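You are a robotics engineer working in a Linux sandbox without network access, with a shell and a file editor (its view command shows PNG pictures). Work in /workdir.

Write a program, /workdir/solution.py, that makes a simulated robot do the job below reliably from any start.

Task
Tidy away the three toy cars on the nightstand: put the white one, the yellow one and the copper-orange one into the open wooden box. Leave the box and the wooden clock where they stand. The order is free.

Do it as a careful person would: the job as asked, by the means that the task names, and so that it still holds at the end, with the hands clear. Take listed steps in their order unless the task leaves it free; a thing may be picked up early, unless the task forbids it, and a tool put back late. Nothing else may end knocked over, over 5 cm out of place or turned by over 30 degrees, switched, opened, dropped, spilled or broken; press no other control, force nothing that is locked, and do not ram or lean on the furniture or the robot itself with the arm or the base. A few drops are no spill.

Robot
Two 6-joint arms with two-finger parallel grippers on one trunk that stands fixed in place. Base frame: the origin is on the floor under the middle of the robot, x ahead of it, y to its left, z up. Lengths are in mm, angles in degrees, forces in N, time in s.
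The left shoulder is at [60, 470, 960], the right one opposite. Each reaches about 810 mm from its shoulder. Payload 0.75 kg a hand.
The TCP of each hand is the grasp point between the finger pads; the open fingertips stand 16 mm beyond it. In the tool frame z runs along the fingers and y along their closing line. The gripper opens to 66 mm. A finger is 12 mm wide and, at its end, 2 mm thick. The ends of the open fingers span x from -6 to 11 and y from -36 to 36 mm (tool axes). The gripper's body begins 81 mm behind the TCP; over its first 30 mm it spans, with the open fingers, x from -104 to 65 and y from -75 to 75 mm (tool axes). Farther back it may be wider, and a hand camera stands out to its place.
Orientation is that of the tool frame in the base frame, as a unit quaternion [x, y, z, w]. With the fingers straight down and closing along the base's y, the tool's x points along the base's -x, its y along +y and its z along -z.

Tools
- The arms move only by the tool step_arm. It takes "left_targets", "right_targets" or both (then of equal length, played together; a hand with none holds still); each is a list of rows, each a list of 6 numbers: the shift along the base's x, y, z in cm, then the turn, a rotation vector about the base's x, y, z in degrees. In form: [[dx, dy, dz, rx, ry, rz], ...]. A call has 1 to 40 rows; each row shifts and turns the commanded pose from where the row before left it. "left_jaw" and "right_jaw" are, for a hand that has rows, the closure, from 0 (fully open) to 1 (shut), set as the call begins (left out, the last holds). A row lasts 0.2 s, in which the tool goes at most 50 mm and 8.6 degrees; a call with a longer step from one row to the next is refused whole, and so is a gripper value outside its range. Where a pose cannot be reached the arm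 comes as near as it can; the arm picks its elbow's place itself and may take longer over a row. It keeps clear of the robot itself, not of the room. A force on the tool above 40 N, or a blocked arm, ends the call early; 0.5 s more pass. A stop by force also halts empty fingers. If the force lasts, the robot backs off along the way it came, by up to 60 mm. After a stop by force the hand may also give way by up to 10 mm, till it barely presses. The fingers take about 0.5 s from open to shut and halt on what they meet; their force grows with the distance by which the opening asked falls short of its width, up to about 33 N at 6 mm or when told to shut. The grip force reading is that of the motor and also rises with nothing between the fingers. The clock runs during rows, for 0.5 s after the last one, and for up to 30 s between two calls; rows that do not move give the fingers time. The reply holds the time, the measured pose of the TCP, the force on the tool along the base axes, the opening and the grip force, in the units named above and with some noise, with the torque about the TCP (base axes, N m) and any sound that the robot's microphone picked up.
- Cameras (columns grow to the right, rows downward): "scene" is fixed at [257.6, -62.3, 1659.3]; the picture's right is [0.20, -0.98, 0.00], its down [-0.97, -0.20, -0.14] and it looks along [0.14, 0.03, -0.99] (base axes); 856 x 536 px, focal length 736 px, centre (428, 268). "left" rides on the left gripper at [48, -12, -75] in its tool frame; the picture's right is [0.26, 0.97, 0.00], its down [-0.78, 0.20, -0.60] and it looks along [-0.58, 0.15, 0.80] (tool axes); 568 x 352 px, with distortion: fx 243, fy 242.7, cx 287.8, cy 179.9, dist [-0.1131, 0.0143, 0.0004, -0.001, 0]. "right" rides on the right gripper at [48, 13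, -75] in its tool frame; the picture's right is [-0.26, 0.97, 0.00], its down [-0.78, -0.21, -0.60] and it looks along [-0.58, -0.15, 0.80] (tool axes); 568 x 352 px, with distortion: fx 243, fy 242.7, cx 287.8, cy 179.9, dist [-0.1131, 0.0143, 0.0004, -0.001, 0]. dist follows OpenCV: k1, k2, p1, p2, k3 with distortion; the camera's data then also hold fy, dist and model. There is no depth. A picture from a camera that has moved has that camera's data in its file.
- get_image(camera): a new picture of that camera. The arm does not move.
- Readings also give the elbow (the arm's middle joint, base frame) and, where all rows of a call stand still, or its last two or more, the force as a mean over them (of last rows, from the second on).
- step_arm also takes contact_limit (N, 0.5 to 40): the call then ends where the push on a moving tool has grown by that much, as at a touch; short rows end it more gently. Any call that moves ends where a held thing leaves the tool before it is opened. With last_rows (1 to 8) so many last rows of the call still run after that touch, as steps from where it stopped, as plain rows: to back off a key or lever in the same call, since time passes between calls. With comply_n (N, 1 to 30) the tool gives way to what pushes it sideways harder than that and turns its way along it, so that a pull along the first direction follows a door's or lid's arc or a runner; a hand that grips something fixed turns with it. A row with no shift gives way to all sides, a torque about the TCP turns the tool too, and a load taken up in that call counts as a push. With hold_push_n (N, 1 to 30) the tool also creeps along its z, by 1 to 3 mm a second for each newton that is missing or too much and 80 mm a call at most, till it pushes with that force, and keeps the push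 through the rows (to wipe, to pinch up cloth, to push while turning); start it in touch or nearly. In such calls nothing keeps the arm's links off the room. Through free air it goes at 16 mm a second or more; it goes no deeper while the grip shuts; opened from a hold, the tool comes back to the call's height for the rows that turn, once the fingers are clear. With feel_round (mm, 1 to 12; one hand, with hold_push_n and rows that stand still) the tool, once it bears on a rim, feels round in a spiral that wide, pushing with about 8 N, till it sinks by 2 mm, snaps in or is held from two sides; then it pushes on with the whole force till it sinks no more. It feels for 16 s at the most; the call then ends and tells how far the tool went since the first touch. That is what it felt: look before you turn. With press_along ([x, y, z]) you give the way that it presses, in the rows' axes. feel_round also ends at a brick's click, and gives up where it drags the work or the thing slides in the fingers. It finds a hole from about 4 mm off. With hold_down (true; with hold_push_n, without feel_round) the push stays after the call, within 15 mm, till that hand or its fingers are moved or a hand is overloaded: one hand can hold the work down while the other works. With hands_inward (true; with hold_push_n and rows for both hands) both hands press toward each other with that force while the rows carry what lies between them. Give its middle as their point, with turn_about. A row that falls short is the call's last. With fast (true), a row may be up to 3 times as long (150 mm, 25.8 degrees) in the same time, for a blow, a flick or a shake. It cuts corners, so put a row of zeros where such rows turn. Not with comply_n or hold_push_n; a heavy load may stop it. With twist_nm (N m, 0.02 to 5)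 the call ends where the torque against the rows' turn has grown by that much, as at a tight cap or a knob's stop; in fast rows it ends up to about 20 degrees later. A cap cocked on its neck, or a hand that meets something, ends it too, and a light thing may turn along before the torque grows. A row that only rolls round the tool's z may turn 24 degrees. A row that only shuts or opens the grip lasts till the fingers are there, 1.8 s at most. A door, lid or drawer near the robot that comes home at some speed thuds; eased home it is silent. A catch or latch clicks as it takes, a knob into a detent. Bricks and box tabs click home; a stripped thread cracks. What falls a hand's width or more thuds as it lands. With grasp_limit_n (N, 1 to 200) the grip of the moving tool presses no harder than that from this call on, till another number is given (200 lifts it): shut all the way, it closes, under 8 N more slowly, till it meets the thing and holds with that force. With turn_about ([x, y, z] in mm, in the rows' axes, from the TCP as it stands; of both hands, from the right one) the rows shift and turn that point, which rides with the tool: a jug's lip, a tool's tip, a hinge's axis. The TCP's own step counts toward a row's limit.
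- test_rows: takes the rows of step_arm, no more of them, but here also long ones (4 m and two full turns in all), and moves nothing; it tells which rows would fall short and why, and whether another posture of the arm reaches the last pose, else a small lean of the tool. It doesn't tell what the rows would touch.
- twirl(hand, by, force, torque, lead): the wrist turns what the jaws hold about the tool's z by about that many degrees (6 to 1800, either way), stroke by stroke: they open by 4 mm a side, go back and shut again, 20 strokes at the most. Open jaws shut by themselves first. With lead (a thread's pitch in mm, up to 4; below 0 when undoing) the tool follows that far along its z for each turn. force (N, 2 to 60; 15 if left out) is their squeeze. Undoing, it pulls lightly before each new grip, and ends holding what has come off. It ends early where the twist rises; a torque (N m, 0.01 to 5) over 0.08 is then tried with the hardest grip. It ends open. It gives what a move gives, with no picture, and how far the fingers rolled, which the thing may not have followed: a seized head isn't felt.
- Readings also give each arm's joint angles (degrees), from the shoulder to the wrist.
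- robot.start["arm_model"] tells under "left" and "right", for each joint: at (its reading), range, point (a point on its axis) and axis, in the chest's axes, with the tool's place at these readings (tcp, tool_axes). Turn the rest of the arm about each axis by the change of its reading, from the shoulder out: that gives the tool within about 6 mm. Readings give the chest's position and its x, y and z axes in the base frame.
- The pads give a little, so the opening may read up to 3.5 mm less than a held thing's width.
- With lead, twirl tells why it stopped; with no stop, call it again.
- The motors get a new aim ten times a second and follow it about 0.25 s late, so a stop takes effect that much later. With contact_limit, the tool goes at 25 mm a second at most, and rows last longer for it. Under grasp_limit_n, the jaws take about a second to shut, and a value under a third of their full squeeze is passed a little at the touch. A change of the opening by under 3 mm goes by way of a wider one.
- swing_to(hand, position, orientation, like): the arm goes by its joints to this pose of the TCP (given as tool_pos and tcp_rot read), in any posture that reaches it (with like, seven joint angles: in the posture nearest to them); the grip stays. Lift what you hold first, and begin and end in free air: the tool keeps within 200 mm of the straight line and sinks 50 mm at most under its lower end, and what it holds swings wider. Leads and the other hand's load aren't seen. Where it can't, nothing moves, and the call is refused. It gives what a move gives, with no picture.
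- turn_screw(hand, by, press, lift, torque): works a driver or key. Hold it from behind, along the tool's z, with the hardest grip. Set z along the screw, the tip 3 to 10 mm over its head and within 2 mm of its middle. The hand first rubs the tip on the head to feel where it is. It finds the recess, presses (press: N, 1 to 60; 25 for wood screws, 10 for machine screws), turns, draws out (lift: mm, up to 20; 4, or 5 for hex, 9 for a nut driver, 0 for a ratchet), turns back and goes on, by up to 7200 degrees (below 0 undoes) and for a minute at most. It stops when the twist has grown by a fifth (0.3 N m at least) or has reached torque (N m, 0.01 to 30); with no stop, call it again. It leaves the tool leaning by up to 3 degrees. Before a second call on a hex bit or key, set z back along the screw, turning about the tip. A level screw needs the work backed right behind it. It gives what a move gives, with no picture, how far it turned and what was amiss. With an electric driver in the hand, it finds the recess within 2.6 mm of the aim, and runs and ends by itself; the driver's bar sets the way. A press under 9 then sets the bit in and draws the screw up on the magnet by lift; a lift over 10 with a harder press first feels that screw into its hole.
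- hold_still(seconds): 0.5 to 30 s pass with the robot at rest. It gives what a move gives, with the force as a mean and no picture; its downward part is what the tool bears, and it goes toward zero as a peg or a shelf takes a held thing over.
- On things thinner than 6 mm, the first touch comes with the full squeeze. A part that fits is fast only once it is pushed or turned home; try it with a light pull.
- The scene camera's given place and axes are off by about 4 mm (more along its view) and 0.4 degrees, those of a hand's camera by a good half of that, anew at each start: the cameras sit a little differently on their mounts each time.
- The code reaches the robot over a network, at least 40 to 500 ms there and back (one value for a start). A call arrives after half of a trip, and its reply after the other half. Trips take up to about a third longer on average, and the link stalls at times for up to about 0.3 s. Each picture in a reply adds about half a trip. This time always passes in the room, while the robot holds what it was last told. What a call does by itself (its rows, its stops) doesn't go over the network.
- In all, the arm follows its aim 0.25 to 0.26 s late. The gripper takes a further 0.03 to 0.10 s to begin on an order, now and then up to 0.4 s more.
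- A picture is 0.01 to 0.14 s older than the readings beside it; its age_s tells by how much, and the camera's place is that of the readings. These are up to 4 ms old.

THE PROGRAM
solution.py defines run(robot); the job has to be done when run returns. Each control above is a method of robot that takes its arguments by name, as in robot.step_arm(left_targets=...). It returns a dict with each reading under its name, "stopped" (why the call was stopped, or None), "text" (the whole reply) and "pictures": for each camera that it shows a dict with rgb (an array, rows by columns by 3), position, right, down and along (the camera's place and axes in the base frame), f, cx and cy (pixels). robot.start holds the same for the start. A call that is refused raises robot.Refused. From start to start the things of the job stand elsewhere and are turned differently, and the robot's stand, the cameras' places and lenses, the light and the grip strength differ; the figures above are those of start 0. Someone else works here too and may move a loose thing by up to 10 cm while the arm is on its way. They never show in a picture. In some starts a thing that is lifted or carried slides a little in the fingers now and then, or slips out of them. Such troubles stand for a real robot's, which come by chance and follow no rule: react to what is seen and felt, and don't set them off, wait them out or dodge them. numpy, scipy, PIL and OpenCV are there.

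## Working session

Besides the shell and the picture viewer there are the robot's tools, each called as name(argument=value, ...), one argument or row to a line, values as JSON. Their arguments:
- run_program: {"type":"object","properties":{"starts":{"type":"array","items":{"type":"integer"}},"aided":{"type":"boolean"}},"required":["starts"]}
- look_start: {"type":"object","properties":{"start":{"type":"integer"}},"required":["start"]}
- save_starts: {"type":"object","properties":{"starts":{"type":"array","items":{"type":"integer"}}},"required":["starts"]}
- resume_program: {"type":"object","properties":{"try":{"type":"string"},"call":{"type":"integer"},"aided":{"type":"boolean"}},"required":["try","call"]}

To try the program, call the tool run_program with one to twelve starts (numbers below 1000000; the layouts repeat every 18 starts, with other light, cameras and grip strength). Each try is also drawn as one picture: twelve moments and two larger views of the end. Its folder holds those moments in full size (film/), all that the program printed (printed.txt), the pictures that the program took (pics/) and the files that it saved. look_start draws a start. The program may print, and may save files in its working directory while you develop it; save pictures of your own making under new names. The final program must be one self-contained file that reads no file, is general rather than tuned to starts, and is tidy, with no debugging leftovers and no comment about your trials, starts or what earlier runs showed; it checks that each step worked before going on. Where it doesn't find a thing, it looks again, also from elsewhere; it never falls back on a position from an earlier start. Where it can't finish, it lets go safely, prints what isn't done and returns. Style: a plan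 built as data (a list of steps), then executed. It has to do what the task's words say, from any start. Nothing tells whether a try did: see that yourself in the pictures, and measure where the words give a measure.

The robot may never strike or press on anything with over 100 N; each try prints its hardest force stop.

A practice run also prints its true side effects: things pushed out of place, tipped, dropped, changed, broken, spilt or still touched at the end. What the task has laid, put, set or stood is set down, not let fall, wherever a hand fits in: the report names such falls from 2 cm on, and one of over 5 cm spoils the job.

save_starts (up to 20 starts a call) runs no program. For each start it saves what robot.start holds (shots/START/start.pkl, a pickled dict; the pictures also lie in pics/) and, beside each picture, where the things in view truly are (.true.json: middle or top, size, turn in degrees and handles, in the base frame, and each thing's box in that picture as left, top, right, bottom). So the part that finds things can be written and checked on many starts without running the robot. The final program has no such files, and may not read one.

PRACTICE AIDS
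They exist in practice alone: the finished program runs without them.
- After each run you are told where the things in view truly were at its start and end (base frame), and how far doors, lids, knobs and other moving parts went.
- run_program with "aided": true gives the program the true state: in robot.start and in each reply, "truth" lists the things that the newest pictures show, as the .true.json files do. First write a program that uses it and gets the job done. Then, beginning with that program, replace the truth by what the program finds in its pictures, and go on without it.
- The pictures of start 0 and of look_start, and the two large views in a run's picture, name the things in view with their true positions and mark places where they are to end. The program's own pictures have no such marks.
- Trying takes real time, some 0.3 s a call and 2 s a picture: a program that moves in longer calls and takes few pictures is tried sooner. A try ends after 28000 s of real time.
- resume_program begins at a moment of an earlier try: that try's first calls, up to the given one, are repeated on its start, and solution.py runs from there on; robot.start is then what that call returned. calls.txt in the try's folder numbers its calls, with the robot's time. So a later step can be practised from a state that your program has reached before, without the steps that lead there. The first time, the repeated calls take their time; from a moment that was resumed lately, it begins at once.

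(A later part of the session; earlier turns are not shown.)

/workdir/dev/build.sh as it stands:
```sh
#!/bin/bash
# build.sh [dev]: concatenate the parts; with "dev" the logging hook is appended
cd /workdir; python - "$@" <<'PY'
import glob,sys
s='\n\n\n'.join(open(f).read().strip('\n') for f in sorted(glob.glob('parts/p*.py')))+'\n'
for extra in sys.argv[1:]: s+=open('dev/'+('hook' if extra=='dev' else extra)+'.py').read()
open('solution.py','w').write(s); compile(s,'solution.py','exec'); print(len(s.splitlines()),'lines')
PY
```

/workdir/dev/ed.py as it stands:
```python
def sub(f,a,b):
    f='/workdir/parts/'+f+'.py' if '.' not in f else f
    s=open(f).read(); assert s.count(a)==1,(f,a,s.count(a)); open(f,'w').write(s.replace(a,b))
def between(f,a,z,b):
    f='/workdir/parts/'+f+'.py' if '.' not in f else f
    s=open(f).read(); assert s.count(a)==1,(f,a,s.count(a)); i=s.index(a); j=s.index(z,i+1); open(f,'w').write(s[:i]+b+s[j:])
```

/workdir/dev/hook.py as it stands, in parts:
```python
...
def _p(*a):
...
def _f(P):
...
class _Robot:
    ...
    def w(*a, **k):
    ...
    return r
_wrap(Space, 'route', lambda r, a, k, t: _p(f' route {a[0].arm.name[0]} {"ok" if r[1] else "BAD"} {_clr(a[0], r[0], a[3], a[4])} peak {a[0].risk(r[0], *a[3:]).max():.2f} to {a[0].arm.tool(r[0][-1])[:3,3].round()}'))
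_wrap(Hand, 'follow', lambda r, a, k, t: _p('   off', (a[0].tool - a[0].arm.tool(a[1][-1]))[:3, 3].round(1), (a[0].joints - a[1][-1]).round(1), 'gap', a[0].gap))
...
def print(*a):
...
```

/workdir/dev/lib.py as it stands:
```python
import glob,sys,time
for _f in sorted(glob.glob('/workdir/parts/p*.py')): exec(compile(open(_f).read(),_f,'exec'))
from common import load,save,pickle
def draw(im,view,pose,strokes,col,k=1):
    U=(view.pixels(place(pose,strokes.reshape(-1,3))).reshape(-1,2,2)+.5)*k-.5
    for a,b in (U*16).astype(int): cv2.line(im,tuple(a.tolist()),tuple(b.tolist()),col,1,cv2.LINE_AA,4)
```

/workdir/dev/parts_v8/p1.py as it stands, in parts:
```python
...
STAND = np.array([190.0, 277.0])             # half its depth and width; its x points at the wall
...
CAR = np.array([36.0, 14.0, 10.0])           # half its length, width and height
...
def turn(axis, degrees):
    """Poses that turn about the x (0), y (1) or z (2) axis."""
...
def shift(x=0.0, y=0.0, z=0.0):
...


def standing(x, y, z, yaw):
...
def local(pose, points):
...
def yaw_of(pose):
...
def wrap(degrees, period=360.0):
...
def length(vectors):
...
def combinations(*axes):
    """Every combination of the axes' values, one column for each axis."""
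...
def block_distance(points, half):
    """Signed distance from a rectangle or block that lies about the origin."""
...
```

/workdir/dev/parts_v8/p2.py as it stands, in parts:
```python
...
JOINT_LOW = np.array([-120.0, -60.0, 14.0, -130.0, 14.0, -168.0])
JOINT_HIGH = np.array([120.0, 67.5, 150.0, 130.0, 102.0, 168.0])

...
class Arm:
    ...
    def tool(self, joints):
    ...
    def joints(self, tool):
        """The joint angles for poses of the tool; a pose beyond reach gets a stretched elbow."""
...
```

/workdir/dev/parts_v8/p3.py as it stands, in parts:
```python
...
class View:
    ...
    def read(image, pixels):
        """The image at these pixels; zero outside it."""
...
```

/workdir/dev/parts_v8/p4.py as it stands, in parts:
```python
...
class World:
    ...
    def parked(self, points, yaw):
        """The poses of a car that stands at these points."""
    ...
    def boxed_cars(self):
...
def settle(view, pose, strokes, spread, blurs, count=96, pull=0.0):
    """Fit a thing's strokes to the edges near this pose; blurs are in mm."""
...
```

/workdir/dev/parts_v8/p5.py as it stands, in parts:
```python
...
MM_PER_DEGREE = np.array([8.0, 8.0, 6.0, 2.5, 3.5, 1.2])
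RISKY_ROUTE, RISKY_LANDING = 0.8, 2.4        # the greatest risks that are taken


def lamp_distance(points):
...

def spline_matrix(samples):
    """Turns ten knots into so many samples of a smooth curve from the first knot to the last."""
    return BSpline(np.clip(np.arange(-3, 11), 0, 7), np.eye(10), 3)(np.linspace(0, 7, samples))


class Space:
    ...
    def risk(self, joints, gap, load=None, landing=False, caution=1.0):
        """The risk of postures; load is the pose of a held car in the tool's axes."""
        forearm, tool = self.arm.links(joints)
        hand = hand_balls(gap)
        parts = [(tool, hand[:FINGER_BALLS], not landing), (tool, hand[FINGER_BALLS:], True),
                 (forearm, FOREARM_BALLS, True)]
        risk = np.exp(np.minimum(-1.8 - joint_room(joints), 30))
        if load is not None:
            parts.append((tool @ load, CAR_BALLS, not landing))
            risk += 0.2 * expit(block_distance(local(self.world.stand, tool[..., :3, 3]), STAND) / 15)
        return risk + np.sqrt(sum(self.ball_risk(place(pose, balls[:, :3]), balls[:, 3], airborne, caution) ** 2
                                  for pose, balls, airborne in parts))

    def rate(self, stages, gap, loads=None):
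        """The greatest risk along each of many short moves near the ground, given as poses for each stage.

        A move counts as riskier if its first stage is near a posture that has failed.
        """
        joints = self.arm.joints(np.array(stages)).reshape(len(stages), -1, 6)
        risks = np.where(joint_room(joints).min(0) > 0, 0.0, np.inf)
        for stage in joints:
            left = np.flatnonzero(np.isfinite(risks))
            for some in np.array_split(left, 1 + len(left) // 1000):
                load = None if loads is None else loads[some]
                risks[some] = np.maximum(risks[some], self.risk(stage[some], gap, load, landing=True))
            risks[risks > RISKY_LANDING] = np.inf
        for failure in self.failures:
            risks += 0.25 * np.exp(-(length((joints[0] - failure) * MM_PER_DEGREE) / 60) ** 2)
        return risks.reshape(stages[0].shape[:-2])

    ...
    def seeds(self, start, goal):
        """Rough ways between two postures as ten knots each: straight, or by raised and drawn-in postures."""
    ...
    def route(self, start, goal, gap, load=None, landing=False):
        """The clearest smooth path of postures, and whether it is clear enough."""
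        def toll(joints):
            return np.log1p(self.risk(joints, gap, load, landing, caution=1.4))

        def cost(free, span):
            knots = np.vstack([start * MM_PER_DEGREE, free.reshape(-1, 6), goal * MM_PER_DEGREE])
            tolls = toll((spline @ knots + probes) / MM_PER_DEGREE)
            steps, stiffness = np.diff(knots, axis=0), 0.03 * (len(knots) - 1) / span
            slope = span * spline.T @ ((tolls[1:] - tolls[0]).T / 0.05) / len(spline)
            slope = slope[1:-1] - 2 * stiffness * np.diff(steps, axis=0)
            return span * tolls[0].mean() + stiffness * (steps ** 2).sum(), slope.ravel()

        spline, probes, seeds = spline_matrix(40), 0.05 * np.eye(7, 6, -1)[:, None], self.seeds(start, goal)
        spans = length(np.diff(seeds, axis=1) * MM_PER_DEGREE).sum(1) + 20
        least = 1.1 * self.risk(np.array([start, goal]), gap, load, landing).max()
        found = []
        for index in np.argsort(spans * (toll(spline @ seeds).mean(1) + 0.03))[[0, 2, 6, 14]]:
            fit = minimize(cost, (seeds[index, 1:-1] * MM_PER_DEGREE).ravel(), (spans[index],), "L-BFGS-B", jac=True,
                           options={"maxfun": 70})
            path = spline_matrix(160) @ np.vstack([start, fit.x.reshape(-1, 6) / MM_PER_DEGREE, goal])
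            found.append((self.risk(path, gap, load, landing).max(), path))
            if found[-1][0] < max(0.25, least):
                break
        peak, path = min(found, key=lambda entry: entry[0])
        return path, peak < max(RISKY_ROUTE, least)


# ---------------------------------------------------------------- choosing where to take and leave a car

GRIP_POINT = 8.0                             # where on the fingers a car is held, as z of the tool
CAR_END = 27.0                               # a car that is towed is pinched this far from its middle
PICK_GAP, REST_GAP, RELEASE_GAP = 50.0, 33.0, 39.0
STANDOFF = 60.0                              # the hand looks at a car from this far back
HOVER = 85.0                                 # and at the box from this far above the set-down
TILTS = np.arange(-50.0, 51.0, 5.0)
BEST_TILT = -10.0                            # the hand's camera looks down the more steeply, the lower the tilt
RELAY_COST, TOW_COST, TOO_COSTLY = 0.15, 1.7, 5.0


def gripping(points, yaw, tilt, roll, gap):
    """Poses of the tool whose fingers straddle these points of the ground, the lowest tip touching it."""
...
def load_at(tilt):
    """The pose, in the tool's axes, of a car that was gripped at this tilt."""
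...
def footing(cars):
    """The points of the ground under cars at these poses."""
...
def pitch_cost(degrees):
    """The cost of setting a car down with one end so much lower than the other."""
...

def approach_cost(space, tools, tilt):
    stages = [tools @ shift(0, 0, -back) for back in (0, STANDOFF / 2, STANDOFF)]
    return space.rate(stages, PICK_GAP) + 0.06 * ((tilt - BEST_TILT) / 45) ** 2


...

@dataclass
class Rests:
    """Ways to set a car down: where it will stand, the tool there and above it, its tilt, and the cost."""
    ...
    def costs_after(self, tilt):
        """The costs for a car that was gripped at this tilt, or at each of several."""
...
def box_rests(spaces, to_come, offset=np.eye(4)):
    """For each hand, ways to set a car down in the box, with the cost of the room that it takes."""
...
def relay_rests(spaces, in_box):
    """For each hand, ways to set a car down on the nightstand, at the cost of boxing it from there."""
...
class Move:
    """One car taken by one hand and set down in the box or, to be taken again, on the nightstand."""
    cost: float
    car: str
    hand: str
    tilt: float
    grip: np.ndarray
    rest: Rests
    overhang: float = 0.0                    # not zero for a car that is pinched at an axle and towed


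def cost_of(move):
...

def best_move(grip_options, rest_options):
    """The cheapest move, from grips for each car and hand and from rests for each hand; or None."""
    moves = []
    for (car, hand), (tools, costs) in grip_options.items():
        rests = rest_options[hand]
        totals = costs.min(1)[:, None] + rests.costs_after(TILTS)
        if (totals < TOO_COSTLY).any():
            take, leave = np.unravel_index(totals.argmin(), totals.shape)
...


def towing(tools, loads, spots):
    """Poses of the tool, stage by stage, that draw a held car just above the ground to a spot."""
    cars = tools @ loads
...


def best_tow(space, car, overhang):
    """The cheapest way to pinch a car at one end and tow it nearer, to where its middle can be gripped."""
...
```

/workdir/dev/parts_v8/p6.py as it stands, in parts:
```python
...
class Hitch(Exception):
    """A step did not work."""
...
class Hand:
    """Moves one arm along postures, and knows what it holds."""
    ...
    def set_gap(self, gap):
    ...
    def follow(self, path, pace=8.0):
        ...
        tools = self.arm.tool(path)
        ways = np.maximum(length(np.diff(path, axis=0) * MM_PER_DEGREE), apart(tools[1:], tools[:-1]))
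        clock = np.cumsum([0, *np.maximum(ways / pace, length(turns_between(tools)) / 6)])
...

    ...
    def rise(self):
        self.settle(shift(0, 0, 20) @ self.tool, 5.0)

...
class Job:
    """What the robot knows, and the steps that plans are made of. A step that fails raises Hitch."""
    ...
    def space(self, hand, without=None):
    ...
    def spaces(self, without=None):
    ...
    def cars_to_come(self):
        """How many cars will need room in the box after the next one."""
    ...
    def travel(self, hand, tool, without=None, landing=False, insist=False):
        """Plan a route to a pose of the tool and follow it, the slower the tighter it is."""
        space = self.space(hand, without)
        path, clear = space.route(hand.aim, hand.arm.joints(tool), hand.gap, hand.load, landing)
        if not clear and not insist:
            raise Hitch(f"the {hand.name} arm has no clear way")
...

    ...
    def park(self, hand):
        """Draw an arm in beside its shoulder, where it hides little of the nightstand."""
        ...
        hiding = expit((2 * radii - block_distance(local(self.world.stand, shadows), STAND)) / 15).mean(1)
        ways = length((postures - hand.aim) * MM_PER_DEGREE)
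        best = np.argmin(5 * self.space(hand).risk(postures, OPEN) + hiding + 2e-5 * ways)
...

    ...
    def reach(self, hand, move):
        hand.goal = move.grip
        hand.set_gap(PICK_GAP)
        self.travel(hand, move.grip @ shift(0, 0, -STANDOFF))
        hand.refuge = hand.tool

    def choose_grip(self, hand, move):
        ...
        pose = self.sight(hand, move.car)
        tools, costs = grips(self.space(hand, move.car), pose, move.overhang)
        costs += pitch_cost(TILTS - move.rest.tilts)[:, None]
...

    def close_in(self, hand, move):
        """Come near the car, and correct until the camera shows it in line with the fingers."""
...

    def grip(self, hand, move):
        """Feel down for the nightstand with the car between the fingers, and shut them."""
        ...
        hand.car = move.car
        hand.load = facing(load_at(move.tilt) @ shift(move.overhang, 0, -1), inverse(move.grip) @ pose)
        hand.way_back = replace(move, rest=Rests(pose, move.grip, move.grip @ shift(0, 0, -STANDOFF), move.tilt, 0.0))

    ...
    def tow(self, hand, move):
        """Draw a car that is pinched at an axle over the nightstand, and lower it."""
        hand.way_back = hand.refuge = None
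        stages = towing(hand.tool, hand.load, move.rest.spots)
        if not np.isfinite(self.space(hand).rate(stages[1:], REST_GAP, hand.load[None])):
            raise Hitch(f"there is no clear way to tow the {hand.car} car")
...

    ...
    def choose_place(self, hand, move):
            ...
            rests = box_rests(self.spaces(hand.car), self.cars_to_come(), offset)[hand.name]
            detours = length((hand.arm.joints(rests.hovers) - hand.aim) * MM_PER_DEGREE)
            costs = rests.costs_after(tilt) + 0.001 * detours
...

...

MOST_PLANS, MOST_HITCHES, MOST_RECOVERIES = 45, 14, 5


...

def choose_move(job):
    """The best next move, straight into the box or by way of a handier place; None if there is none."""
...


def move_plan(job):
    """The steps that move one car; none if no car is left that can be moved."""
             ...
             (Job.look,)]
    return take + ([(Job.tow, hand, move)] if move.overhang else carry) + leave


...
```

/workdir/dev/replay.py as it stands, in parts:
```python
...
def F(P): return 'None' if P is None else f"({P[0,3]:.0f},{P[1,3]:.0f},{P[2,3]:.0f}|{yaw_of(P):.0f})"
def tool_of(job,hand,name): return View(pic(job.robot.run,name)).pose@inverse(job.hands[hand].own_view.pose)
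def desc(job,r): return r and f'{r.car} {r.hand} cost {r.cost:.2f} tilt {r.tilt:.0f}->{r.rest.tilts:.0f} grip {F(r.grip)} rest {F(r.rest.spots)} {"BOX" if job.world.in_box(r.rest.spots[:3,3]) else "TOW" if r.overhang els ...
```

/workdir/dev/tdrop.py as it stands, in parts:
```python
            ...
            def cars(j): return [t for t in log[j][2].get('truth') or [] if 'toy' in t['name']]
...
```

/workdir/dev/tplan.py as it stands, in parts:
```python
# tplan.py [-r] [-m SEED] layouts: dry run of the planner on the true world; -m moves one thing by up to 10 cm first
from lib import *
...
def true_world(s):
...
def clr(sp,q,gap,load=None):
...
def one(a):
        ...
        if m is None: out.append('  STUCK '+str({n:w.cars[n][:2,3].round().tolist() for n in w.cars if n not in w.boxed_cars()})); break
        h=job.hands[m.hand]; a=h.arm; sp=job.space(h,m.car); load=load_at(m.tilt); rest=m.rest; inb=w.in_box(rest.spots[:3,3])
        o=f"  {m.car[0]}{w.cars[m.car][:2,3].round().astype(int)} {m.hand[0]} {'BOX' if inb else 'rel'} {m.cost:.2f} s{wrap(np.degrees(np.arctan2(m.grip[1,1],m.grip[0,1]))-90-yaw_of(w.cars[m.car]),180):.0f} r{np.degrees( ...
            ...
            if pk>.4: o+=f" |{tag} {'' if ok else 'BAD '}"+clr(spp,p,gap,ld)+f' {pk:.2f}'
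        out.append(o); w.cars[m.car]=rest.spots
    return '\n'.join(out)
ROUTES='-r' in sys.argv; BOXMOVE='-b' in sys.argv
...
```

```bash
cd /workdir/dev; cat > e1.py <<'E'
from ed import *
sub('p2','JOINT_HIGH = np.array([120.0, 67.5,','JOINT_HIGH = np.array([120.0, 68.5,')
sub('p5','''RISKY_ROUTE, RISKY_LANDING = 0.8, 2.4        # the greatest risks that are taken
''','''RISKY_ROUTE, RISKY_LANDING = 0.8, 2.4        # the greatest risks that are taken
CALM_ROUTE = 0.25                            # a route with less risk needs no second thought
''')
sub('p5','''def spline_matrix(''','''def detour(postures, others):
    """About how many mm the arm sweeps between postures."""
    return length((postures - others) * MM_PER_DEGREE)


def spline_matrix(''')
sub('p5','''        """The risk of postures; load is the pose of a held car in the tool's axes."""''',
'''        """The risk of postures. Load is the pose of a held car in the tool's axes; it is best kept level
        and over the nightstand.
        """''')
sub('p5','''            risk += 0.2 * expit(block_distance(local(self.world.stand, tool[..., :3, 3]), STAND) / 15)
''','''            risk += 0.2 * expit(block_distance(local(self.world.stand, tool[..., :3, 3]), STAND) / 15)
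            risk += 0.25 * (tool @ load)[..., 2, 0] ** 2
''')
sub('p5','np.exp(-(length((joints[0] - failure) * MM_PER_DEGREE) / 60) ** 2)','np.exp(-(detour(joints[0], failure) / 60) ** 2)')
sub('p5','"""The clearest smooth path of postures, and whether it is clear enough."""','"""The clearest smooth path of postures, and its greatest risk beyond what its ends bring with them."""')
between('p5','        spans = length(np.diff(seeds, axis=1)','''

# ---------------------------------------------------------------- choosing where''','''        spans, found = detour(seeds[:, 1:], seeds[:, :-1]).sum(1) + 20, []
        for index in np.argsort(spans * (toll(spline @ seeds).mean(1) + 0.03))[[0, 2, 6, 14]]:
            fit = minimize(cost, (seeds[index, 1:-1] * MM_PER_DEGREE).ravel(), (spans[index],), "L-BFGS-B", jac=True,
                           options={"maxfun": 70})
            path = spline_matrix(160) @ np.vstack([start, fit.x.reshape(-1, 6) / MM_PER_DEGREE, goal])
            risks = self.risk(path, gap, load, landing)
            given = np.max([risks[end] * np.clip(1.5 - detour(path, path[end]) / 50, 0, 1) for end in (0, -1)], 0)
            found.append((path, (risks - given).max()))
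            if found[-1][1] < CALM_ROUTE:
                break
        return min(found, key=lambda entry: entry[1])
''')
between('p5','GRIP_POINT = 8.0','STANDOFF =','''GRIP_POINT = 8.0                             # where on the fingers a car is held, as z of the tool
PICK_GAP, REST_GAP, RELEASE_GAP = 50.0, 33.0, 39.0
LIFT = 20.0                                  # the hand rises so far after taking or leaving a car
''')
sub('p5','''RELAY_COST, TOW_COST, TOO_COSTLY = 0.15, 1.7, 5.0
''','''RELAY_COST, TOW_COST, TOO_COSTLY = 0.15, 0.5, 5.0


@dataclass
class Hold:
    """A way to take a car: the gap of the open fingers, and how far the car's middle lies ahead of them."""
    gap: float
    overhang: float = 0.0


FIRM = Hold(PICK_GAP)                        # by the doors, to be lifted; the pinches are only good for towing
PINCHES = [Hold(62), Hold(58, -16), Hold(58, 16), Hold(48, -25), Hold(48, 25)]
''')
between('p5','def approach_cost(','''@dataclass
class Rests''','''def approach_cost(space, tools, tilt, gap=PICK_GAP):
    stages = [tools @ shift(0, 0, -back) for back in (0, STANDOFF / 2, STANDOFF)] + [shift(0, 0, LIFT) @ tools]
    return space.rate(stages, gap) + 0.06 * ((tilt - BEST_TILT) / 45) ** 2


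def awkwardness(hold, tilt, skew, roll):
    """The cost of fingers that are askew to a car or lean to its side.

    A pinch needs no more than room beside the car, and fingertips that shut below its hood and short of its end.
    """
    if hold is FIRM:
        return 0.1 * (skew / 15) ** 2 + 0.6 * (skew / 30) ** 4 + 0.2 * (roll / 10) ** 2 + 0.3 * (roll / 15) ** 4
    tilt, skew, roll = (np.radians(np.abs(angle)) for angle in (tilt, skew, roll))
    beside = hold.gap / 2 * np.cos(skew) * np.cos(roll) - CAR[1] - (7 + 6 * np.tan(tilt)) * np.sin(skew)
    below = (12 if hold.overhang else 15) - (hold.gap / 2 + CAR[1]) * np.sin(roll)
    short = CAR[0] + 6 - abs(hold.overhang) - CAR[1] * np.tan(skew)
    return 2.4 * np.exp(-beside / 2.5) + 2.4 * np.exp(-below / 2) + 1.2 * np.exp(-short / 5)


def grips(space, car, hold):
    """Poses of the tool that take this car, the tilt of each, and their costs."""
    tilts, flip, skew, roll = combinations(TILTS, (0, 180), np.arange(-40, 41, 5), np.arange(-20, 21, 5)).T
    awkward = awkwardness(hold, tilts, skew, roll)
    tilts, flip, skew, roll, awkward = (values[awkward < 2] for values in (tilts, flip, skew, roll, awkward))
    points = footing(car @ turn(2, flip) @ shift(-hold.overhang))
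    tools = gripping(points, yaw_of(car) + flip + skew, tilts, roll, hold.gap)
    return tools, tilts, approach_cost(space, tools, tilts, hold.gap) + awkward


def unlike(postures, costs, count):
    """The indices of the cheapest postures, no two of which are near each other."""
    costs, chosen = costs.copy(), []
    while len(chosen) < count and costs.min() < TOO_COSTLY:
        chosen.append(costs.argmin())
        costs[detour(postures, postures[chosen[-1]]) < 120] = np.inf
    return chosen


''')
sub('p5','''    overhang: float = 0.0                    # not zero for a car that is pinched at an axle and towed
''','''    hold: Hold
''')
between('p5','def best_move(','def towing(','''def carries(space, car, choices):
    """A few unlike moves that lift a car and carry it to one of each choice of rests."""
    arm = space.arm
    tools, tilts, costs = grips(space, space.world.cars[car], FIRM)
    postures, moves = arm.joints(tools), []
    for rests in choices:
        onward = rests.costs_after(TILTS).min(1, initial=np.inf)[np.searchsorted(TILTS, tilts)]
        for take in unlike(postures, costs + onward, 3):
            totals = costs[take] + rests.costs_after(tilts[take])
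            leave = np.argmin(totals + DETOUR_COST * detour(arm.joints(rests.hovers), postures[take]))
            moves.append(Move(totals[leave], car, arm.name, tilts[take], tools[take], rests[leave], FIRM))
    return moves


''')
sub('p5','RELAY_COST, TOW_COST, TOO_COSTLY = 0.15, 0.5, 5.0\n','RELAY_COST, TOW_COST, TOO_COSTLY = 0.15, 0.5, 5.0\nDETOUR_COST = 0.0003                         # for each mm that a held car is carried\n')
s=open('/workdir/parts/p5.py').read(); s=s[:s.index('def best_tow(')]+'''def best_tow(space, car, hold, tool, tilt, cost):
    """The cheapest move that begins with this pinch and tows the car nearer, to where it can be held firmly."""
    world, load = space.world, load_at(tilt) @ shift(hold.overhang)
    x, y, turned = np.random.default_rng(0).uniform(-1, 1, (3, 1200)) * [[90], [90], [50]]
    spots = world.parked((shift(x, y) @ tool @ load)[:, :3, 3], yaw_of(tool @ load) + turned)
    stages = towing(tool, load, spots)
    hovers = stages[-1] @ shift(0, 0, -STANDOFF)
    costs = cost + TOW_COST + space.rate([*stages, hovers], REST_GAP, load) + 0.1 * (turned / 50) ** 2
    costs += approach_cost(space, gripping(footing(spots), yaw_of(spots), tilt, 0.0, PICK_GAP), tilt)
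    costs += 0.002 * (length(spots[:, :3, 3] - space.arm.shoulder) - 620).clip(0)
    costs += np.exp(3 + block_distance(local(world.stand, spots[:, :3, 3]), STAND) / 10)
    rest = Rests(spots, stages[-1], hovers, np.full(len(spots), tilt), costs)[costs.argmin()]
    return Move(rest.costs, car, space.arm.name, tilt, tool, rest, hold)


def tows(space, car, onward):
    """A few unlike moves that tow a car; onward is what it will cost to set it down in the box."""
    options = [(hold, tools[take], tilts[take], costs[take] + onward) for hold in PINCHES
               for tools, tilts, costs in [grips(space, space.world.cars[car], hold)]
               for take in unlike(space.arm.joints(tools), costs, 3)]
    return [best_tow(space, car, *option) for option in sorted(options, key=lambda option: option[-1])[:6]]
'''; open('/workdir/parts/p5.py','w').write(s)
sub('p5','load = None if loads is None else loads[some]','load = loads[some] if np.ndim(loads) == 3 else loads')

sub('p6','np.maximum(length(np.diff(path, axis=0) * MM_PER_DEGREE), apart','np.maximum(detour(path[1:], path[:-1]), apart')
sub('p6','self.settle(shift(0, 0, 20) @ self.tool, 5.0)','self.settle(shift(0, 0, LIFT) @ self.tool, 5.0)')
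sub('p6','''        path, clear = space.route(hand.aim, hand.arm.joints(tool), hand.gap, hand.load, landing)
        if not clear and not insist:''','''        path, risk = space.route(hand.aim, hand.arm.joints(tool), hand.gap, hand.load, landing)
        if risk > RISKY_ROUTE and not insist:''')
sub('p6','ways = length((postures - hand.aim) * MM_PER_DEGREE)','ways = detour(postures, hand.aim)')
sub('p6','''        hand.set_gap(PICK_GAP)
        self.travel(hand, move.grip @''','''        hand.set_gap(move.hold.gap)
        self.travel(hand, move.grip @''')
between('p6','        tools, costs = grips(self.space(hand, move.car), pose, move.overhang)','    def close_in','''        tools, tilts, costs = grips(self.space(hand, move.car), pose, move.hold)
        costs += pitch_cost(tilts - move.rest.tilts) + 0.003 * detour(*map(hand.arm.joints, (tools, move.grip)))
        if costs.min() > min(move.cost + 0.8, TOO_COSTLY):
            raise Hitch(f"the {hand.name} hand has no good grip on the {move.car} car")
        move.tilt, move.grip = tilts[costs.argmin()], tools[costs.argmin()]

''')
sub('p6','shift(move.overhang, 0, -1)','shift(move.hold.overhang, 0, -1)')
sub('p6','"""Draw a car that is pinched at an axle over the nightstand, and lower it."""','"""Draw a pinched car over the nightstand, and lower it."""')
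sub('p6','REST_GAP, hand.load[None])','REST_GAP, hand.load)')
sub('p6','detours = length((hand.arm.joints(rests.hovers) - hand.aim) * MM_PER_DEGREE)','detours = detour(hand.arm.joints(rests.hovers), hand.aim)')
between('p6','def choose_move(','def move_plan(','''def route_cost(job, move):
    """What the routes to the car and onward with it add to the cost of a move."""
    hand = job.hands[move.hand]
    standoff, lifted, hover = hand.arm.joints(np.array([move.grip @ shift(0, 0, -STANDOFF),
                                                        shift(0, 0, LIFT) @ move.grip, move.rest.hovers]))
    risks = [job.space(hand).route(hand.aim, standoff, move.hold.gap)[1]]
    if move.hold is FIRM:
        risks.append(job.space(hand, move.car).route(lifted, hover, REST_GAP, load_at(move.tilt))[1])
    return sum(4 * max(risk - CALM_ROUTE, 0) ** 2 if risk <= RISKY_ROUTE else np.inf for risk in risks)


def cheapest(job, moves, best=None):
    """Of these moves and the best one so far, the cheapest with its routes; None if all are too costly."""
    for move in sorted(moves, key=cost_of)[:MOST_ROUTED]:
        if move.cost < min(cost_of(best) - 0.05, TOO_COSTLY):
            move.cost += route_cost(job, move)
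            best = move if move.cost < min(cost_of(best), TOO_COSTLY) else best
    return best


def choose_move(job):
    """The best next move, straight into the box or by way of a handier place; None if there is none."""
    world = job.world
    takes = [(job.space(hand, car), car) for hand in job.hands.values()
             for car in world.cars if car not in world.boxed_cars()]
    if world.box is None or not takes:
        return None
    in_box = box_rests(job.spaces(), job.cars_to_come())
    choices = in_box, relay_rests(job.spaces(), in_box)
    best = cheapest(job, [move for space, car in takes
                          for move in carries(space, car, [choice[space.arm.name] for choice in choices])])
    onward = min(rests.costs.min(initial=np.inf) for rests in in_box.values())
    if cost_of(best) > TOW_COST + onward:
        best = cheapest(job, [move for space, car in takes for move in tows(space, car, onward)], best)
    return best


''')
sub('p6','MOST_PLANS, MOST_HITCHES, MOST_RECOVERIES = 45, 14, 5\n','MOST_PLANS, MOST_HITCHES, MOST_RECOVERIES, MOST_ROUTED = 45, 14, 5, 8\n')
sub('p6','return take + ([(Job.tow, hand, move)] if move.overhang else carry) + leave','return take + (carry if move.hold is FIRM else [(Job.tow, hand, move)]) + leave')
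sub('hook.py','"TOW" if r.overhang else','f"TOW {r.hold.gap}/{r.hold.overhang}" if r.hold is not FIRM else')
sub('hook.py','{"ok" if r[1] else "BAD"}','{"ok" if r[1] <= RISKY_ROUTE else "BAD"} x{r[1]:.2f}')
sub('replay.py','"TOW" if r.overhang else','"TOW %d/%d"%(r.hold.gap,r.hold.overhang) if r.hold is not FIRM else')
E
python e1.py; python --version; grep -n "overhang\|CAR_END\|MM_PER_DEGREE" ../parts/*.py; awk 'length>120' ../parts/*.py
```

```text
Python 3.13.15
../parts/p5.py:7:MM_PER_DEGREE = np.array([8.0, 8.0, 6.0, 2.5, 3.5, 1.2])
../parts/p5.py:30:    return length((postures - others) * MM_PER_DEGREE)
../parts/p5.py:130:            knots = np.vstack([start * MM_PER_DEGREE, free.reshape(-1, 6), goal * MM_PER_DEGREE])
../parts/p5.py:131:            tolls = toll((spline @ knots + probes) / MM_PER_DEGREE)
../parts/p5.py:140:            fit = minimize(cost, (seeds[index, 1:-1] * MM_PER_DEGREE).ravel(), (spans[index],), "L-BFGS-B", jac=True,
../parts/p5.py:142:            path = spline_matrix(160) @ np.vstack([start, fit.x.reshape(-1, 6) / MM_PER_DEGREE, goal])
../parts/p5.py:168:    overhang: float = 0.0
../parts/p5.py:218:    below = (12 if hold.overhang else 15) - (hold.gap / 2 + CAR[1]) * np.sin(roll)
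../parts/p5.py:219:    short = CAR[0] + 6 - abs(hold.overhang) - CAR[1] * np.tan(skew)
../parts/p5.py:228:    points = footing(car @ turn(2, flip) @ shift(-hold.overhang))
../parts/p5.py:374:    world, load = space.world, load_at(tilt) @ shift(hold.overhang)
../parts/p6.py:406:        hand.load = facing(load_at(move.tilt) @ shift(move.hold.overhang, 0, -1), inverse(move.grip) @ pose)
```

```bash
cd /workdir/dev; python - <<'E'
from ed import *
sub('p5','found.append((path, (risks - given).max()))','found.append((path, np.sqrt(max(risks ** 2 - given ** 2).clip(0))))')
between('tplan.py',"        h=job.hands[m.hand]; a=h.arm;","        out.append(o)","""        h=job.hands[m.hand]; a=h.arm; sp=job.space(h,m.car); load=load_at(m.tilt); rest=m.rest; inb=w.in_box(rest.spots[:3,3]); tow=m.hold is not FIRM
        o=f"  {m.car[0]}{w.cars[m.car][:2,3].round().astype(int)} {m.hand[0]} {'BOX' if inb else 'tow%d/%d'%(m.hold.gap,m.hold.overhang) if tow else 'rel'} {m.cost:.2f} (routes {route_cost(job,m) if ROUTES else 0:.2f}) s{wrap(np.degrees(np.arctan2(m.grip[1,1],m.grip[0,1]))-90-yaw_of(w.cars[m.car]),180):.0f} r{np.degrees(np.arcsin(m.grip[2,1])):.0f} {m.tilt:.0f}->{rest.tilts:.0f} at {(local(w.box,rest.spots[:3,3]) if inb else rest.spots[:3,3])[:2].round().astype(int)}"
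        o+=' |grip '+clr(sp,a.joints(m.grip@shift(0,0,-np.arange(0,61,10.))),m.hold.gap)+f' {time.time()-t0:.0f}s'
""")
E
export OMP_NUM_THREADS=1 OPENBLAS_NUM_THREADS=1; time python tplan.py -r | cut -c1-150
```

```text
=== 0 seed 0 box [ 441. -136.] 80 
  w[396  11] r BOX 0.33 (routes 0.00) s0 r0 5->8 at [-7 11] |grip L47 B16 K282 C68 o127 J4 16s
  c[ 486 -292] r BOX 0.33 (routes 0.00) s-5 r0 30->29 at [-17 -52] |grip L111 B63 K26 C105 o158 J15 12s
  y[485  61] l rel 0.38 (routes 0.00) s0 r0 10->10 at [365  39] |grip L107 B73 K304 C127 o145 J7 8s
  y[365  39] r BOX 0.21 (routes 0.00) s0 r0 15->16 at [14 58] |grip L98 B26 K323 C104 o80 J9 12s
=== 1 seed 0 box [ 370. -206.] 20 
  c[ 337 -470] r BOX 0.17 (routes 0.00) s0 r0 -10->-11 at [ -5 -57] |grip L179 B94 K173 C401 o72 J6 15s
  w[353 -10] r BOX 0.09 (routes 0.00) s0 r0 -5->-7 at [-4 45] |grip L60 B28 K335 C54 o40 J10 13s
  y[444   5] l rel 0.23 (routes 0.00) s0 r0 -20->-20 at [315 -11] |grip L158 B70 K329 C137 o146 J9 7s
  y[315 -11] r BOX 0.07 (routes 0.00) s0 r0 -10->-14 at [ 4 -7] |grip L65 B41 K341 C103 o73 J6 10s
=== 2 seed 0 box [ 403. -182.] -73 
  c[ 356 -424] r BOX 0.20 (routes 0.00) s0 r0 10->13 at [  2 -57] |grip L169 B98 K81 C344 o81 J11 14s
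  y[411   5] r BOX 0.23 (routes 0.00) s0 r0 -25->-25 at [-2 45] |grip L51 B32 K255 C29 o57 J12 14s
  w[353  71] r BOX 0.16 (routes 0.00) s5 r0 20->17 at [ 3 -3] |grip L106 B113 K340 C159 o51 J3 12s
=== 3 seed 0 box [ 388. -157.] -102 
  y[430  48] l rel 0.45 (routes 0.00) s0 r-5 -10->-10 at [340  39] |grip L90 B90 K303 C11 o95 J5 10s
  y[340  39] r BOX 0.21 (routes 0.00) s0 r0 10->11 at [ 0 -1] |grip L83 B44 K334 C36 o60 J5 14s
  w[420  -7] r BOX 0.14 (routes 0.00) s0 r0 -20->-24 at [-6 49] |grip L47 B23 K269 C71 o65 J6 12s
  c[ 472 -368] r BOX 0.38 (routes 0.00) s10 r-5 -20->-14 at [-11 -51] |grip L77 B18 K19 C71 o139 J15 14s
=== 4 seed 0 box [ 497. -205.] 81 
  c[ 361 -384] r BOX 0.15 (routes 0.00) s0 r0 -20->-20 at [  9 -50] |grip L179 B103 K138 C304 o100 J16 13s
  w[314 -33] r BOX 0.23 (routes 0.00) s-0 r0 10->12 at [-7 -3] |grip L79 B64 K321 C130 o36 J16 13s
  y[492  70] l rel 0.25 (routes 0.00) s0 r0 -10->-10 at [415  14] |grip L81 B124 K342 C183 o118 J4 8s
  y[415  14] r BOX 0.09 (routes 0.00) s0 r0 -20->-21 at [ 5 49] |grip L55 B69 K331 C165 o59 J4 13s
=== 5 seed 0 box [ 414. -141.] 95 
  c[ 437 -394] r BOX 0.29 (routes 0.00) s0 r0 -30->-25 at [10  3] |grip L175 B139 K127 C374 o90 J4 15s
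  w[300  39] r BOX 0.23 (routes 0.00) s0 r0 0->-4 at [-5 49] |grip L79 B59 K339 C98 o42 J5 14s
  y[466  46] l rel 0.37 (routes 0.00) s-0 r0 -20->-20 at [365  39] |grip L140 B87 K297 C118 o139 J4 8s
  y[365  39] r BOX 0.21 (routes 0.00) s0 r0 30->35 at [-13 -54] |grip L88 B20 K297 C71 o51 J8 12s
=== 6 seed 0 box [ 418. -136.] 104 
  w[393   9] r BOX 0.22 (routes 0.00) s0 r0 5->7 at [4 6] |grip L49 B21 K273 C83 o125 J4 14s
  y[516  77] l rel 0.30 (routes 0.00) s0 r0 -20->-20 at [365  39] |grip L137 B68 K294 C136 o160 J9 9s
  y[365  39] r BOX 0.14 (routes 0.00) s0 r0 -10->-9 at [ 6 57] |grip L89 B42 K315 C91 o62 J6 13s
  c[ 574 -287] r BOX 0.91 (routes 0.00) s15 r10 15->17 at [  1 -53] |grip L15 B34 K14 C109 o86 J15 16s
=== 7 seed 0 box [ 514. -128.] -16 
  w[354 -84] r BOX 0.72 (routes 0.00) s0 r0 -25->-22 at [ 24 -32] |grip L65 B58 K273 C131 o67 J8 14s
  c[ 521 -307] r BOX 0.67 (routes 0.00) s10 r0 -20->-27 at [-23 -28] |grip L93 B25 K30 C73 o104 J2 13s
  y[518  57] l rel 0.49 (routes 0.00) s-0 r0 -20->-20 at [390  39] |grip L146 B35 K305 C146 o83 J7 9s
  y[390  39] r BOX 0.32 (routes 0.00) s0 r0 30->37 at [ 8 51] |grip L69 B60 K291 C115 o76 J9 12s
=== 8 seed 0 box [ 432. -162.] 116 
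  c[ 478 -415] r BOX 0.30 (routes 0.00) s0 r0 -25->-25 at [ 6 58] |grip L119 B40 K79 C354 o124 J9 15s
  w[319  64] r BOX 0.35 (routes 0.00) s0 r5 10->19 at [10  5] |grip L107 B121 K333 C157 o35 J3 14s
  y[561  46] l rel 0.62 (routes 0.00) s-15 r5 -35->-30 at [440  39] |grip L111 B35 K246 C124 o90 J2 10s
  y[440  39] r BOX 0.19 (routes 0.00) s0 r0 35->36 at [-10 -53] |grip L76 B41 K264 C80 o87 J6 12s
=== 9 seed 0 box [439. 202.] 101 
  w[254 357] l BOX 0.63 (routes 0.00) s0 r0 -25->-21 at [22 38] |grip L44 B71 K307 C39 o32 J13 13s
  y[412 409] l BOX 0.80 (routes 0.00) s-5 r0 25->37 at [-23 -13] |grip L28 B54 K245 C96 o73 J4 11s
  c[588  70] l BOX 1.87 (routes 0.00) s-10 r-15 35->40 at [ 22 -41] |grip L25 B5 K72 C41 o151 J0 12s
=== 10 seed 0 box [ 344. -190.] 0 
  w[329  24] r BOX 0.14 (routes 0.00) s0 r0 0->-0 at [-9 57] |grip L52 B45 K322 C58 o62 J5 16s
  y[457  41] l rel 0.27 (routes 0.00) s-0 r0 -20->-20 at [365 -11] |grip L128 B77 K323 C130 o130 J4 9s
  y[365 -11] r BOX 0.10 (routes 0.00) s0 r0 -15->-14 at [  1 -56] |grip L70 B28 K301 C69 o51 J5 16s
  c[ 479 -284] r BOX 0.34 (routes 0.00) s-10 r-5 5->4 at [1 4] |grip L31 B14 K19 C58 o91 J21 13s
=== 11 seed 0 box [ 402. -223.] 81 
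  w[304   5] r BOX 0.15 (routes 0.00) s0 r0 -5->-3 at [-7 57] |grip L70 B90 K329 C86 o38 J8 15s
  y[464  31] l rel 0.33 (routes 0.00) s0 r-5 -10->-10 at [363  35] |grip L93 B149 K298 C206 o111 J3 8s
  y[363  35] r BOX 0.11 (routes 0.00) s0 r0 -10->-11 at [  5 -46] |grip L58 B101 K309 C154 o41 J5 12s
  c[ 472 -346] r BOX 0.64 (routes 0.00) s20 r-5 -30->-27 at [10  4] |grip L147 B14 K39 C55 o124 J2 15s
=== 12 seed 0 box [455. -85.] 76 
  c[ 464 -313] r BOX 0.45 (routes 0.00) s0 r0 -25->-25 at [-23  35] |grip L58 B64 K94 C251 o118 J14 13s
  w[390  80] l rel 0.82 (routes 0.00) s0 r0 0->0 at [315  39] |grip L105 B23 K308 C58 o133 J15 10s
  w[315  39] r BOX 0.64 (routes 0.00) s0 r0 10->22 at [21 10] |grip L106 B37 K320 C105 o35 J4 12s
  y[492  51] l rel 0.71 (routes 0.00) s0 r-5 10->10 at [315  39] |grip L68 B18 K253 C47 o88 J2 15s
  y[315  39] r rel 0.43 (routes 0.00) s0 r0 0->0 at [ 465 -311] |grip L69 B24 K292 C79 o60 J3 10s
  y[ 465 -311] r BOX 0.25 (routes 0.00) s0 r0 30->36 at [ -5 -53] |grip L120 B125 K71 C164 o134 J8 10s
=== 13 seed 0 box [460. -86.] -94 
  c[ 479 -428] r BOX 0.45 (routes 0.00) s0 r0 -15->-19 at [ 23 -50] |grip L180 B232 K61 C399 o43 J19 14s
  w[327  43] r BOX 0.74 (routes 0.00) s-0 r0 -10->-17 at [-14 -17] |grip L31 B14 K267 C33 o72 J5 12s
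  y[432  40] l rel 0.70 (routes 0.00) s-5 r0 -25->-20 at [315  39] |grip L159 B28 K322 C55 o129 J5 7s
  y[315  39] r rel 0.51 (routes 0.00) s-0 r0 0->0 at [ 465 -311] |grip L69 B27 K313 C81 o48 J3 11s
  y[ 465 -311] r BOX 0.32 (routes 0.00) s0 r0 35->38 at [-22  55] |grip L131 B134 K75 C158 o127 J12 12s
=== 14 seed 0 box [ 333. -225.] -171 
  c[ 482 -426] r BOX 0.19 (routes 0.00) s10 r0 -5->-1 at [-2 57] |grip L149 B54 K45 C207 o64 J5 13s
  w[486  -4] l rel 0.30 (routes 0.00) s5 r0 -30->-30 at [315  14] |grip L145 B117 K335 C99 o102 J3 11s
  w[315  14] r BOX 0.11 (routes 0.00) s0 r0 0->-0 at [ -5 -44] |grip L57 B61 K368 C164 o59 J9 15s
  y[ 514 -141] r rel 0.50 (routes 0.00) s0 r0 40->30 at [365 -11] |grip L26 B13 K189 C58 o123 J5 10s
  y[365 -11] r BOX 0.09 (routes 0.00) s0 r0 -10->-3 at [-1  7] |grip L49 B46 K347 C113 o43 J9 13s
=== 15 seed 0 box [425. -86.] 112 
  w[378  67] r BOX 0.42 (routes 0.00) s0 r0 -25->-27 at [-11  -6] |grip L87 B20 K304 C104 o30 J6 14s
  c[ 522 -266] r BOX 0.35 (routes 0.00) s0 r0 -20->-20 at [-10  50] |grip L47 B54 K31 C93 o105 J6 11s
  y[541  58] l rel 1.15 (routes 0.00) s-15 r-5 20->20 at [365  39] |grip L126 B8 K262 C110 o49 J5 16s
  y[365  39] r BOX 0.46 (routes 0.00) s0 r0 30->35 at [-28 -64] |grip L128 B27 K322 C76 o43 J5 13s
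=== 16 seed 0 box [ 424. -164.] 5 
  w[361  68] r BOX 0.19 (routes 0.00) s-5 r0 -30->-28 at [12 49] |grip L76 B29 K312 C71 o46 J6 14s
  c[ 455 -346] r BOX 0.26 (routes 0.00) s0 r0 -5->-11 at [-10  -1] |grip L80 B17 K31 C147 o146 J18 12s
  y[498  45] l rel 0.30 (routes 0.00) s0 r0 -20->-20 at [390  39] |grip L71 B27 K281 C89 o129 J3 8s
  y[390  39] r BOX 0.12 (routes 0.00) s0 r0 -20->-19 at [  8 -51] |grip L66 B24 K306 C86 o42 J6 12s
=== 17 seed 0 box [ 374. -148.] -76 
  w[339  64] r BOX 0.26 (routes 0.00) s0 r0 15->12 at [ 1 -7] |grip L94 B69 K343 C45 o50 J5 16s
  c[ 445 -299] r BOX 0.18 (routes 0.00) s0 r0 -15->-14 at [  0 -58] |grip L101 B50 K34 C91 o141 J3 12s
  y[430  44] l rel 0.30 (routes 0.00) s0 r0 -10->-10 at [340  14] |grip L96 B65 K314 C141 o142 J7 8s
  y[340  14] r BOX 0.14 (routes 0.00) s0 r0 20->25 at [ 5 53] |grip L95 B28 K304 C80 o39 J15 12s
real	8m3.271s
user	15m35.238s
sys	0m7.806s
```

```bash
cd /workdir/dev; cat > a12.py <<'E'
from replay import *
np.set_printoptions(suppress=True,linewidth=200,precision=1)
def parked(s):
    d,w=true_world(s); job=Job(type('R',(),{'start':d})); job.world=w
    Hand.follow=lambda h,p,pace=0:(setattr(h,'aim',p[-1]),setattr(h,'joints',p[-1]))
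    for h in job.hands.values(): job.park(h)
    return job
def show(job,car):
    w=job.world; print('car',F(w.cars[car]))
    for n,h in job.hands.items():
        sp=job.space(h,car); t,ti,c=grips(sp,w.cars[car],FIRM); print(' ',n,'firm %.2f'%c.min())
        for m in tows(sp,car,0):
            sk=wrap(np.degrees(np.arctan2(m.grip[1,1],m.grip[0,1]))-90-yaw_of(w.cars[car]),180); ro=np.degrees(np.arcsin(m.grip[2,1]))
            print('   ',desc(job,m),'skew %.0f roll %.0f awk %.2f'%(sk,ro,awkwardness(m.hold,m.tilt,sk,ro)),'appr %.2f'%approach_cost(sp,m.grip[None],m.tilt,m.hold.gap)[0],'routes %.2f'%route_cost(job,m))
if __name__=='__main__':
    job=parked(9); car=max(job.world.cars,key=lambda n:job.world.cars[n][0,3]); show(job,car)
    job.world.cars[car]=standing(597,63,701,-137); show(job,car)
    job=parked(7); job.world.cars={'copper':standing(603,27,701,163)}; show(job,'copper')
    job.world.cars={'copper':standing(621,8,701,178)}; show(job,'copper')
    job=parked(8); job.world.cars={'copper':standing(562,-47,701,-156)}; show(job,'copper')
E
export OMP_NUM_THREADS=1 OPENBLAS_NUM_THREADS=1; python a12.py
```

```text
car (588,70,701|-152)
  left firm 1.39
    copper left cost 1.42 tilt -35->-35 grip (569,63,712|20) rest (508,46,701|-172) TOW 58/-16 skew -15 roll 10 awk 0.30 appr 0.30 routes 0.00
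    copper left cost 1.50 tilt 35->35 grip (569,63,712|-160) rest (508,46,701|8) TOW 58/16 skew -15 roll -10 awk 0.30 appr 0.34 routes 0.00
    copper left cost 1.48 tilt -35->-35 grip (561,58,711|20) rest (509,44,701|-172) TOW 48/-25 skew -15 roll 10 awk 0.47 appr 0.20 routes 0.00
    copper left cost 1.55 tilt 30->30 grip (562,59,712|-161) rest (509,44,701|8) TOW 48/25 skew -15 roll -10 awk 0.45 appr 0.26 routes 0.00
    copper left cost 1.97 tilt -30->-30 grip (584,71,713|14) rest (498,57,701|-160) TOW 62/0 skew -20 roll 10 awk 0.09 appr 0.78 routes 0.00
    copper left cost 2.04 tilt 30->30 grip (584,71,713|-166) rest (498,57,701|20) TOW 62/0 skew -20 roll -10 awk 0.09 appr 0.81 routes 0.00
  right firm inf
car (597,63,701|-137)
  left firm inf
    copper left cost 3.06 tilt -35->-35 grip (592,64,715|18) rest (515,43,701|-177) TOW 62/0 skew -35 roll 15 awk 0.92 appr 0.89 routes 0.00
    copper left cost 3.14 tilt 35->35 grip (592,64,715|-162) rest (515,43,701|3) TOW 62/0 skew -35 roll -15 awk 0.92 appr 0.93 routes 0.00
  right firm inf
car (603,27,701|163)
  left firm inf
    copper left cost 1.31 tilt -35->-35 grip (575,37,710|-19) rest (555,44,701|157) TOW 48/-25 skew -5 roll 5 awk 0.15 appr 0.14 routes 0.00
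    copper left cost 1.44 tilt -40->-40 grip (583,34,707|-32) rest (532,51,701|160) TOW 58/-16 skew -15 roll 0 awk 0.05 appr 0.28 routes 0.00
    copper left cost 1.30 tilt 40->40 grip (583,34,707|148) rest (560,30,701|-58) TOW 58/16 skew -15 roll 0 awk 0.05 appr 0.28 routes 0.00
    copper left cost 1.29 tilt 35->35 grip (575,37,710|161) rest (546,35,701|-47) TOW 48/25 skew -5 roll -5 awk 0.15 appr 0.19 routes 0.00
    copper left cost 1.30 tilt -40->-40 grip (584,36,710|-38) rest (534,34,701|113) TOW 58/-16 skew -25 roll 5 awk 0.20 appr 0.16 routes 0.00
    copper left cost 1.44 tilt 40->40 grip (584,36,712|151) rest (535,35,701|-62) TOW 58/16 skew -20 roll -10 awk 0.34 appr 0.21 routes 0.00
  right firm inf
car (621,8,701|178)
  left firm inf
  right firm inf
car (562,-47,701|-156)
  left firm inf
  right firm 2.52
    copper right cost inf tilt -35->-35 grip (558,-49,713|46) rest (587,-82,701|-151) TOW 62/0 skew 15 roll 10 awk 0.08 appr 1.55 routes inf
    copper right cost inf tilt 35->35 grip (558,-49,713|-134) rest (587,-82,701|29) TOW 62/0 skew 15 roll -10 awk 0.08 appr 1.60 routes inf
    copper right cost inf tilt -35->-35 grip (574,-44,712|37) rest (590,-86,701|-146) TOW 58/16 skew 20 roll -10 awk 0.33 appr 1.47 routes inf
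    copper right cost inf tilt -35->-35 grip (572,-42,712|46) rest (589,-85,701|-151) TOW 58/16 skew 15 roll 10 awk 0.30 appr 1.51 routes 0.71
    copper right cost inf tilt 35->35 grip (572,-43,710|-143) rest (588,-84,701|24) TOW 58/-16 skew 10 roll -5 awk 0.07 appr 1.78 routes 0.74
    copper right cost inf tilt -30->-30 grip (561,-51,715|41) rest (587,-82,701|-141) TOW 62/0 skew 25 roll -15 awk 0.52 appr 1.72 routes inf
```

```bash
cd /workdir/dev; python - <<'E'
from ed import *
sub('p5','RELAY_COST, TOW_COST, TOO_COSTLY = 0.15, 0.5, 5.0','RELAY_COST, TOW_COST, TOO_COSTLY = 0.15, 0.3, 5.0')
E
cat > forcetow.py <<'E'
_aw = awkwardness; _spec = {}
_SPECS = [(62, 0, 35, 15, 35), (58, 16, 15, 10, 35), (48, 25, 15, 10, 35), (62, 0, 25, 10, 30), (58, 16, 25, 5, 40), (48, 25, 5, 5, 40), (62, 0, 35, 5, 30)]
def awkwardness(hold, tilt, skew, roll):
    if hold is FIRM: return _aw(hold, tilt, skew, roll)
    g, o, s, r, t = _spec['now']
    return np.where((hold.gap == g) & (abs(hold.overhang) == o) & (abs(skew) == s) & (abs(roll) == r) & (abs(abs(tilt) - t) <= 5), 0.0, 9.0) + 1.9 * ((tilt == 0) & (skew == 0) & (roll == 0)) - 9 * ((tilt == 0) & (skew == 0) & (roll == 0))
def choose_move(job):
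    while _SPECS:
        _spec['now'] = _SPECS.pop(0)
        ms = [m for c in job.world.cars for h in job.hands.values() for m in tows(job.space(h, c), c, 0) if m.tilt * (-1) ** (len(_SPECS) + int(job.robot.start['left_tool_pos'][0])) > 0]
        m = cheapest(job, ms)
        if m:
            _p('TOW', _spec['now'], m.car, m.hand, f'{m.cost:.2f} over {m.hold.overhang} tilt {m.tilt} skew {wrap(np.degrees(np.arctan2(m.grip[1,1],m.grip[0,1]))-90-yaw_of(job.world.cars[m.car]),180):.0f} roll {np.degrees(np.arcsin(m.grip[2,1])):.0f}', _f(job.world.cars[m.car]), '->', _f(m.rest.spots))
            return m
E
./build.sh dev forcetow
```

```text
1923 lines
```

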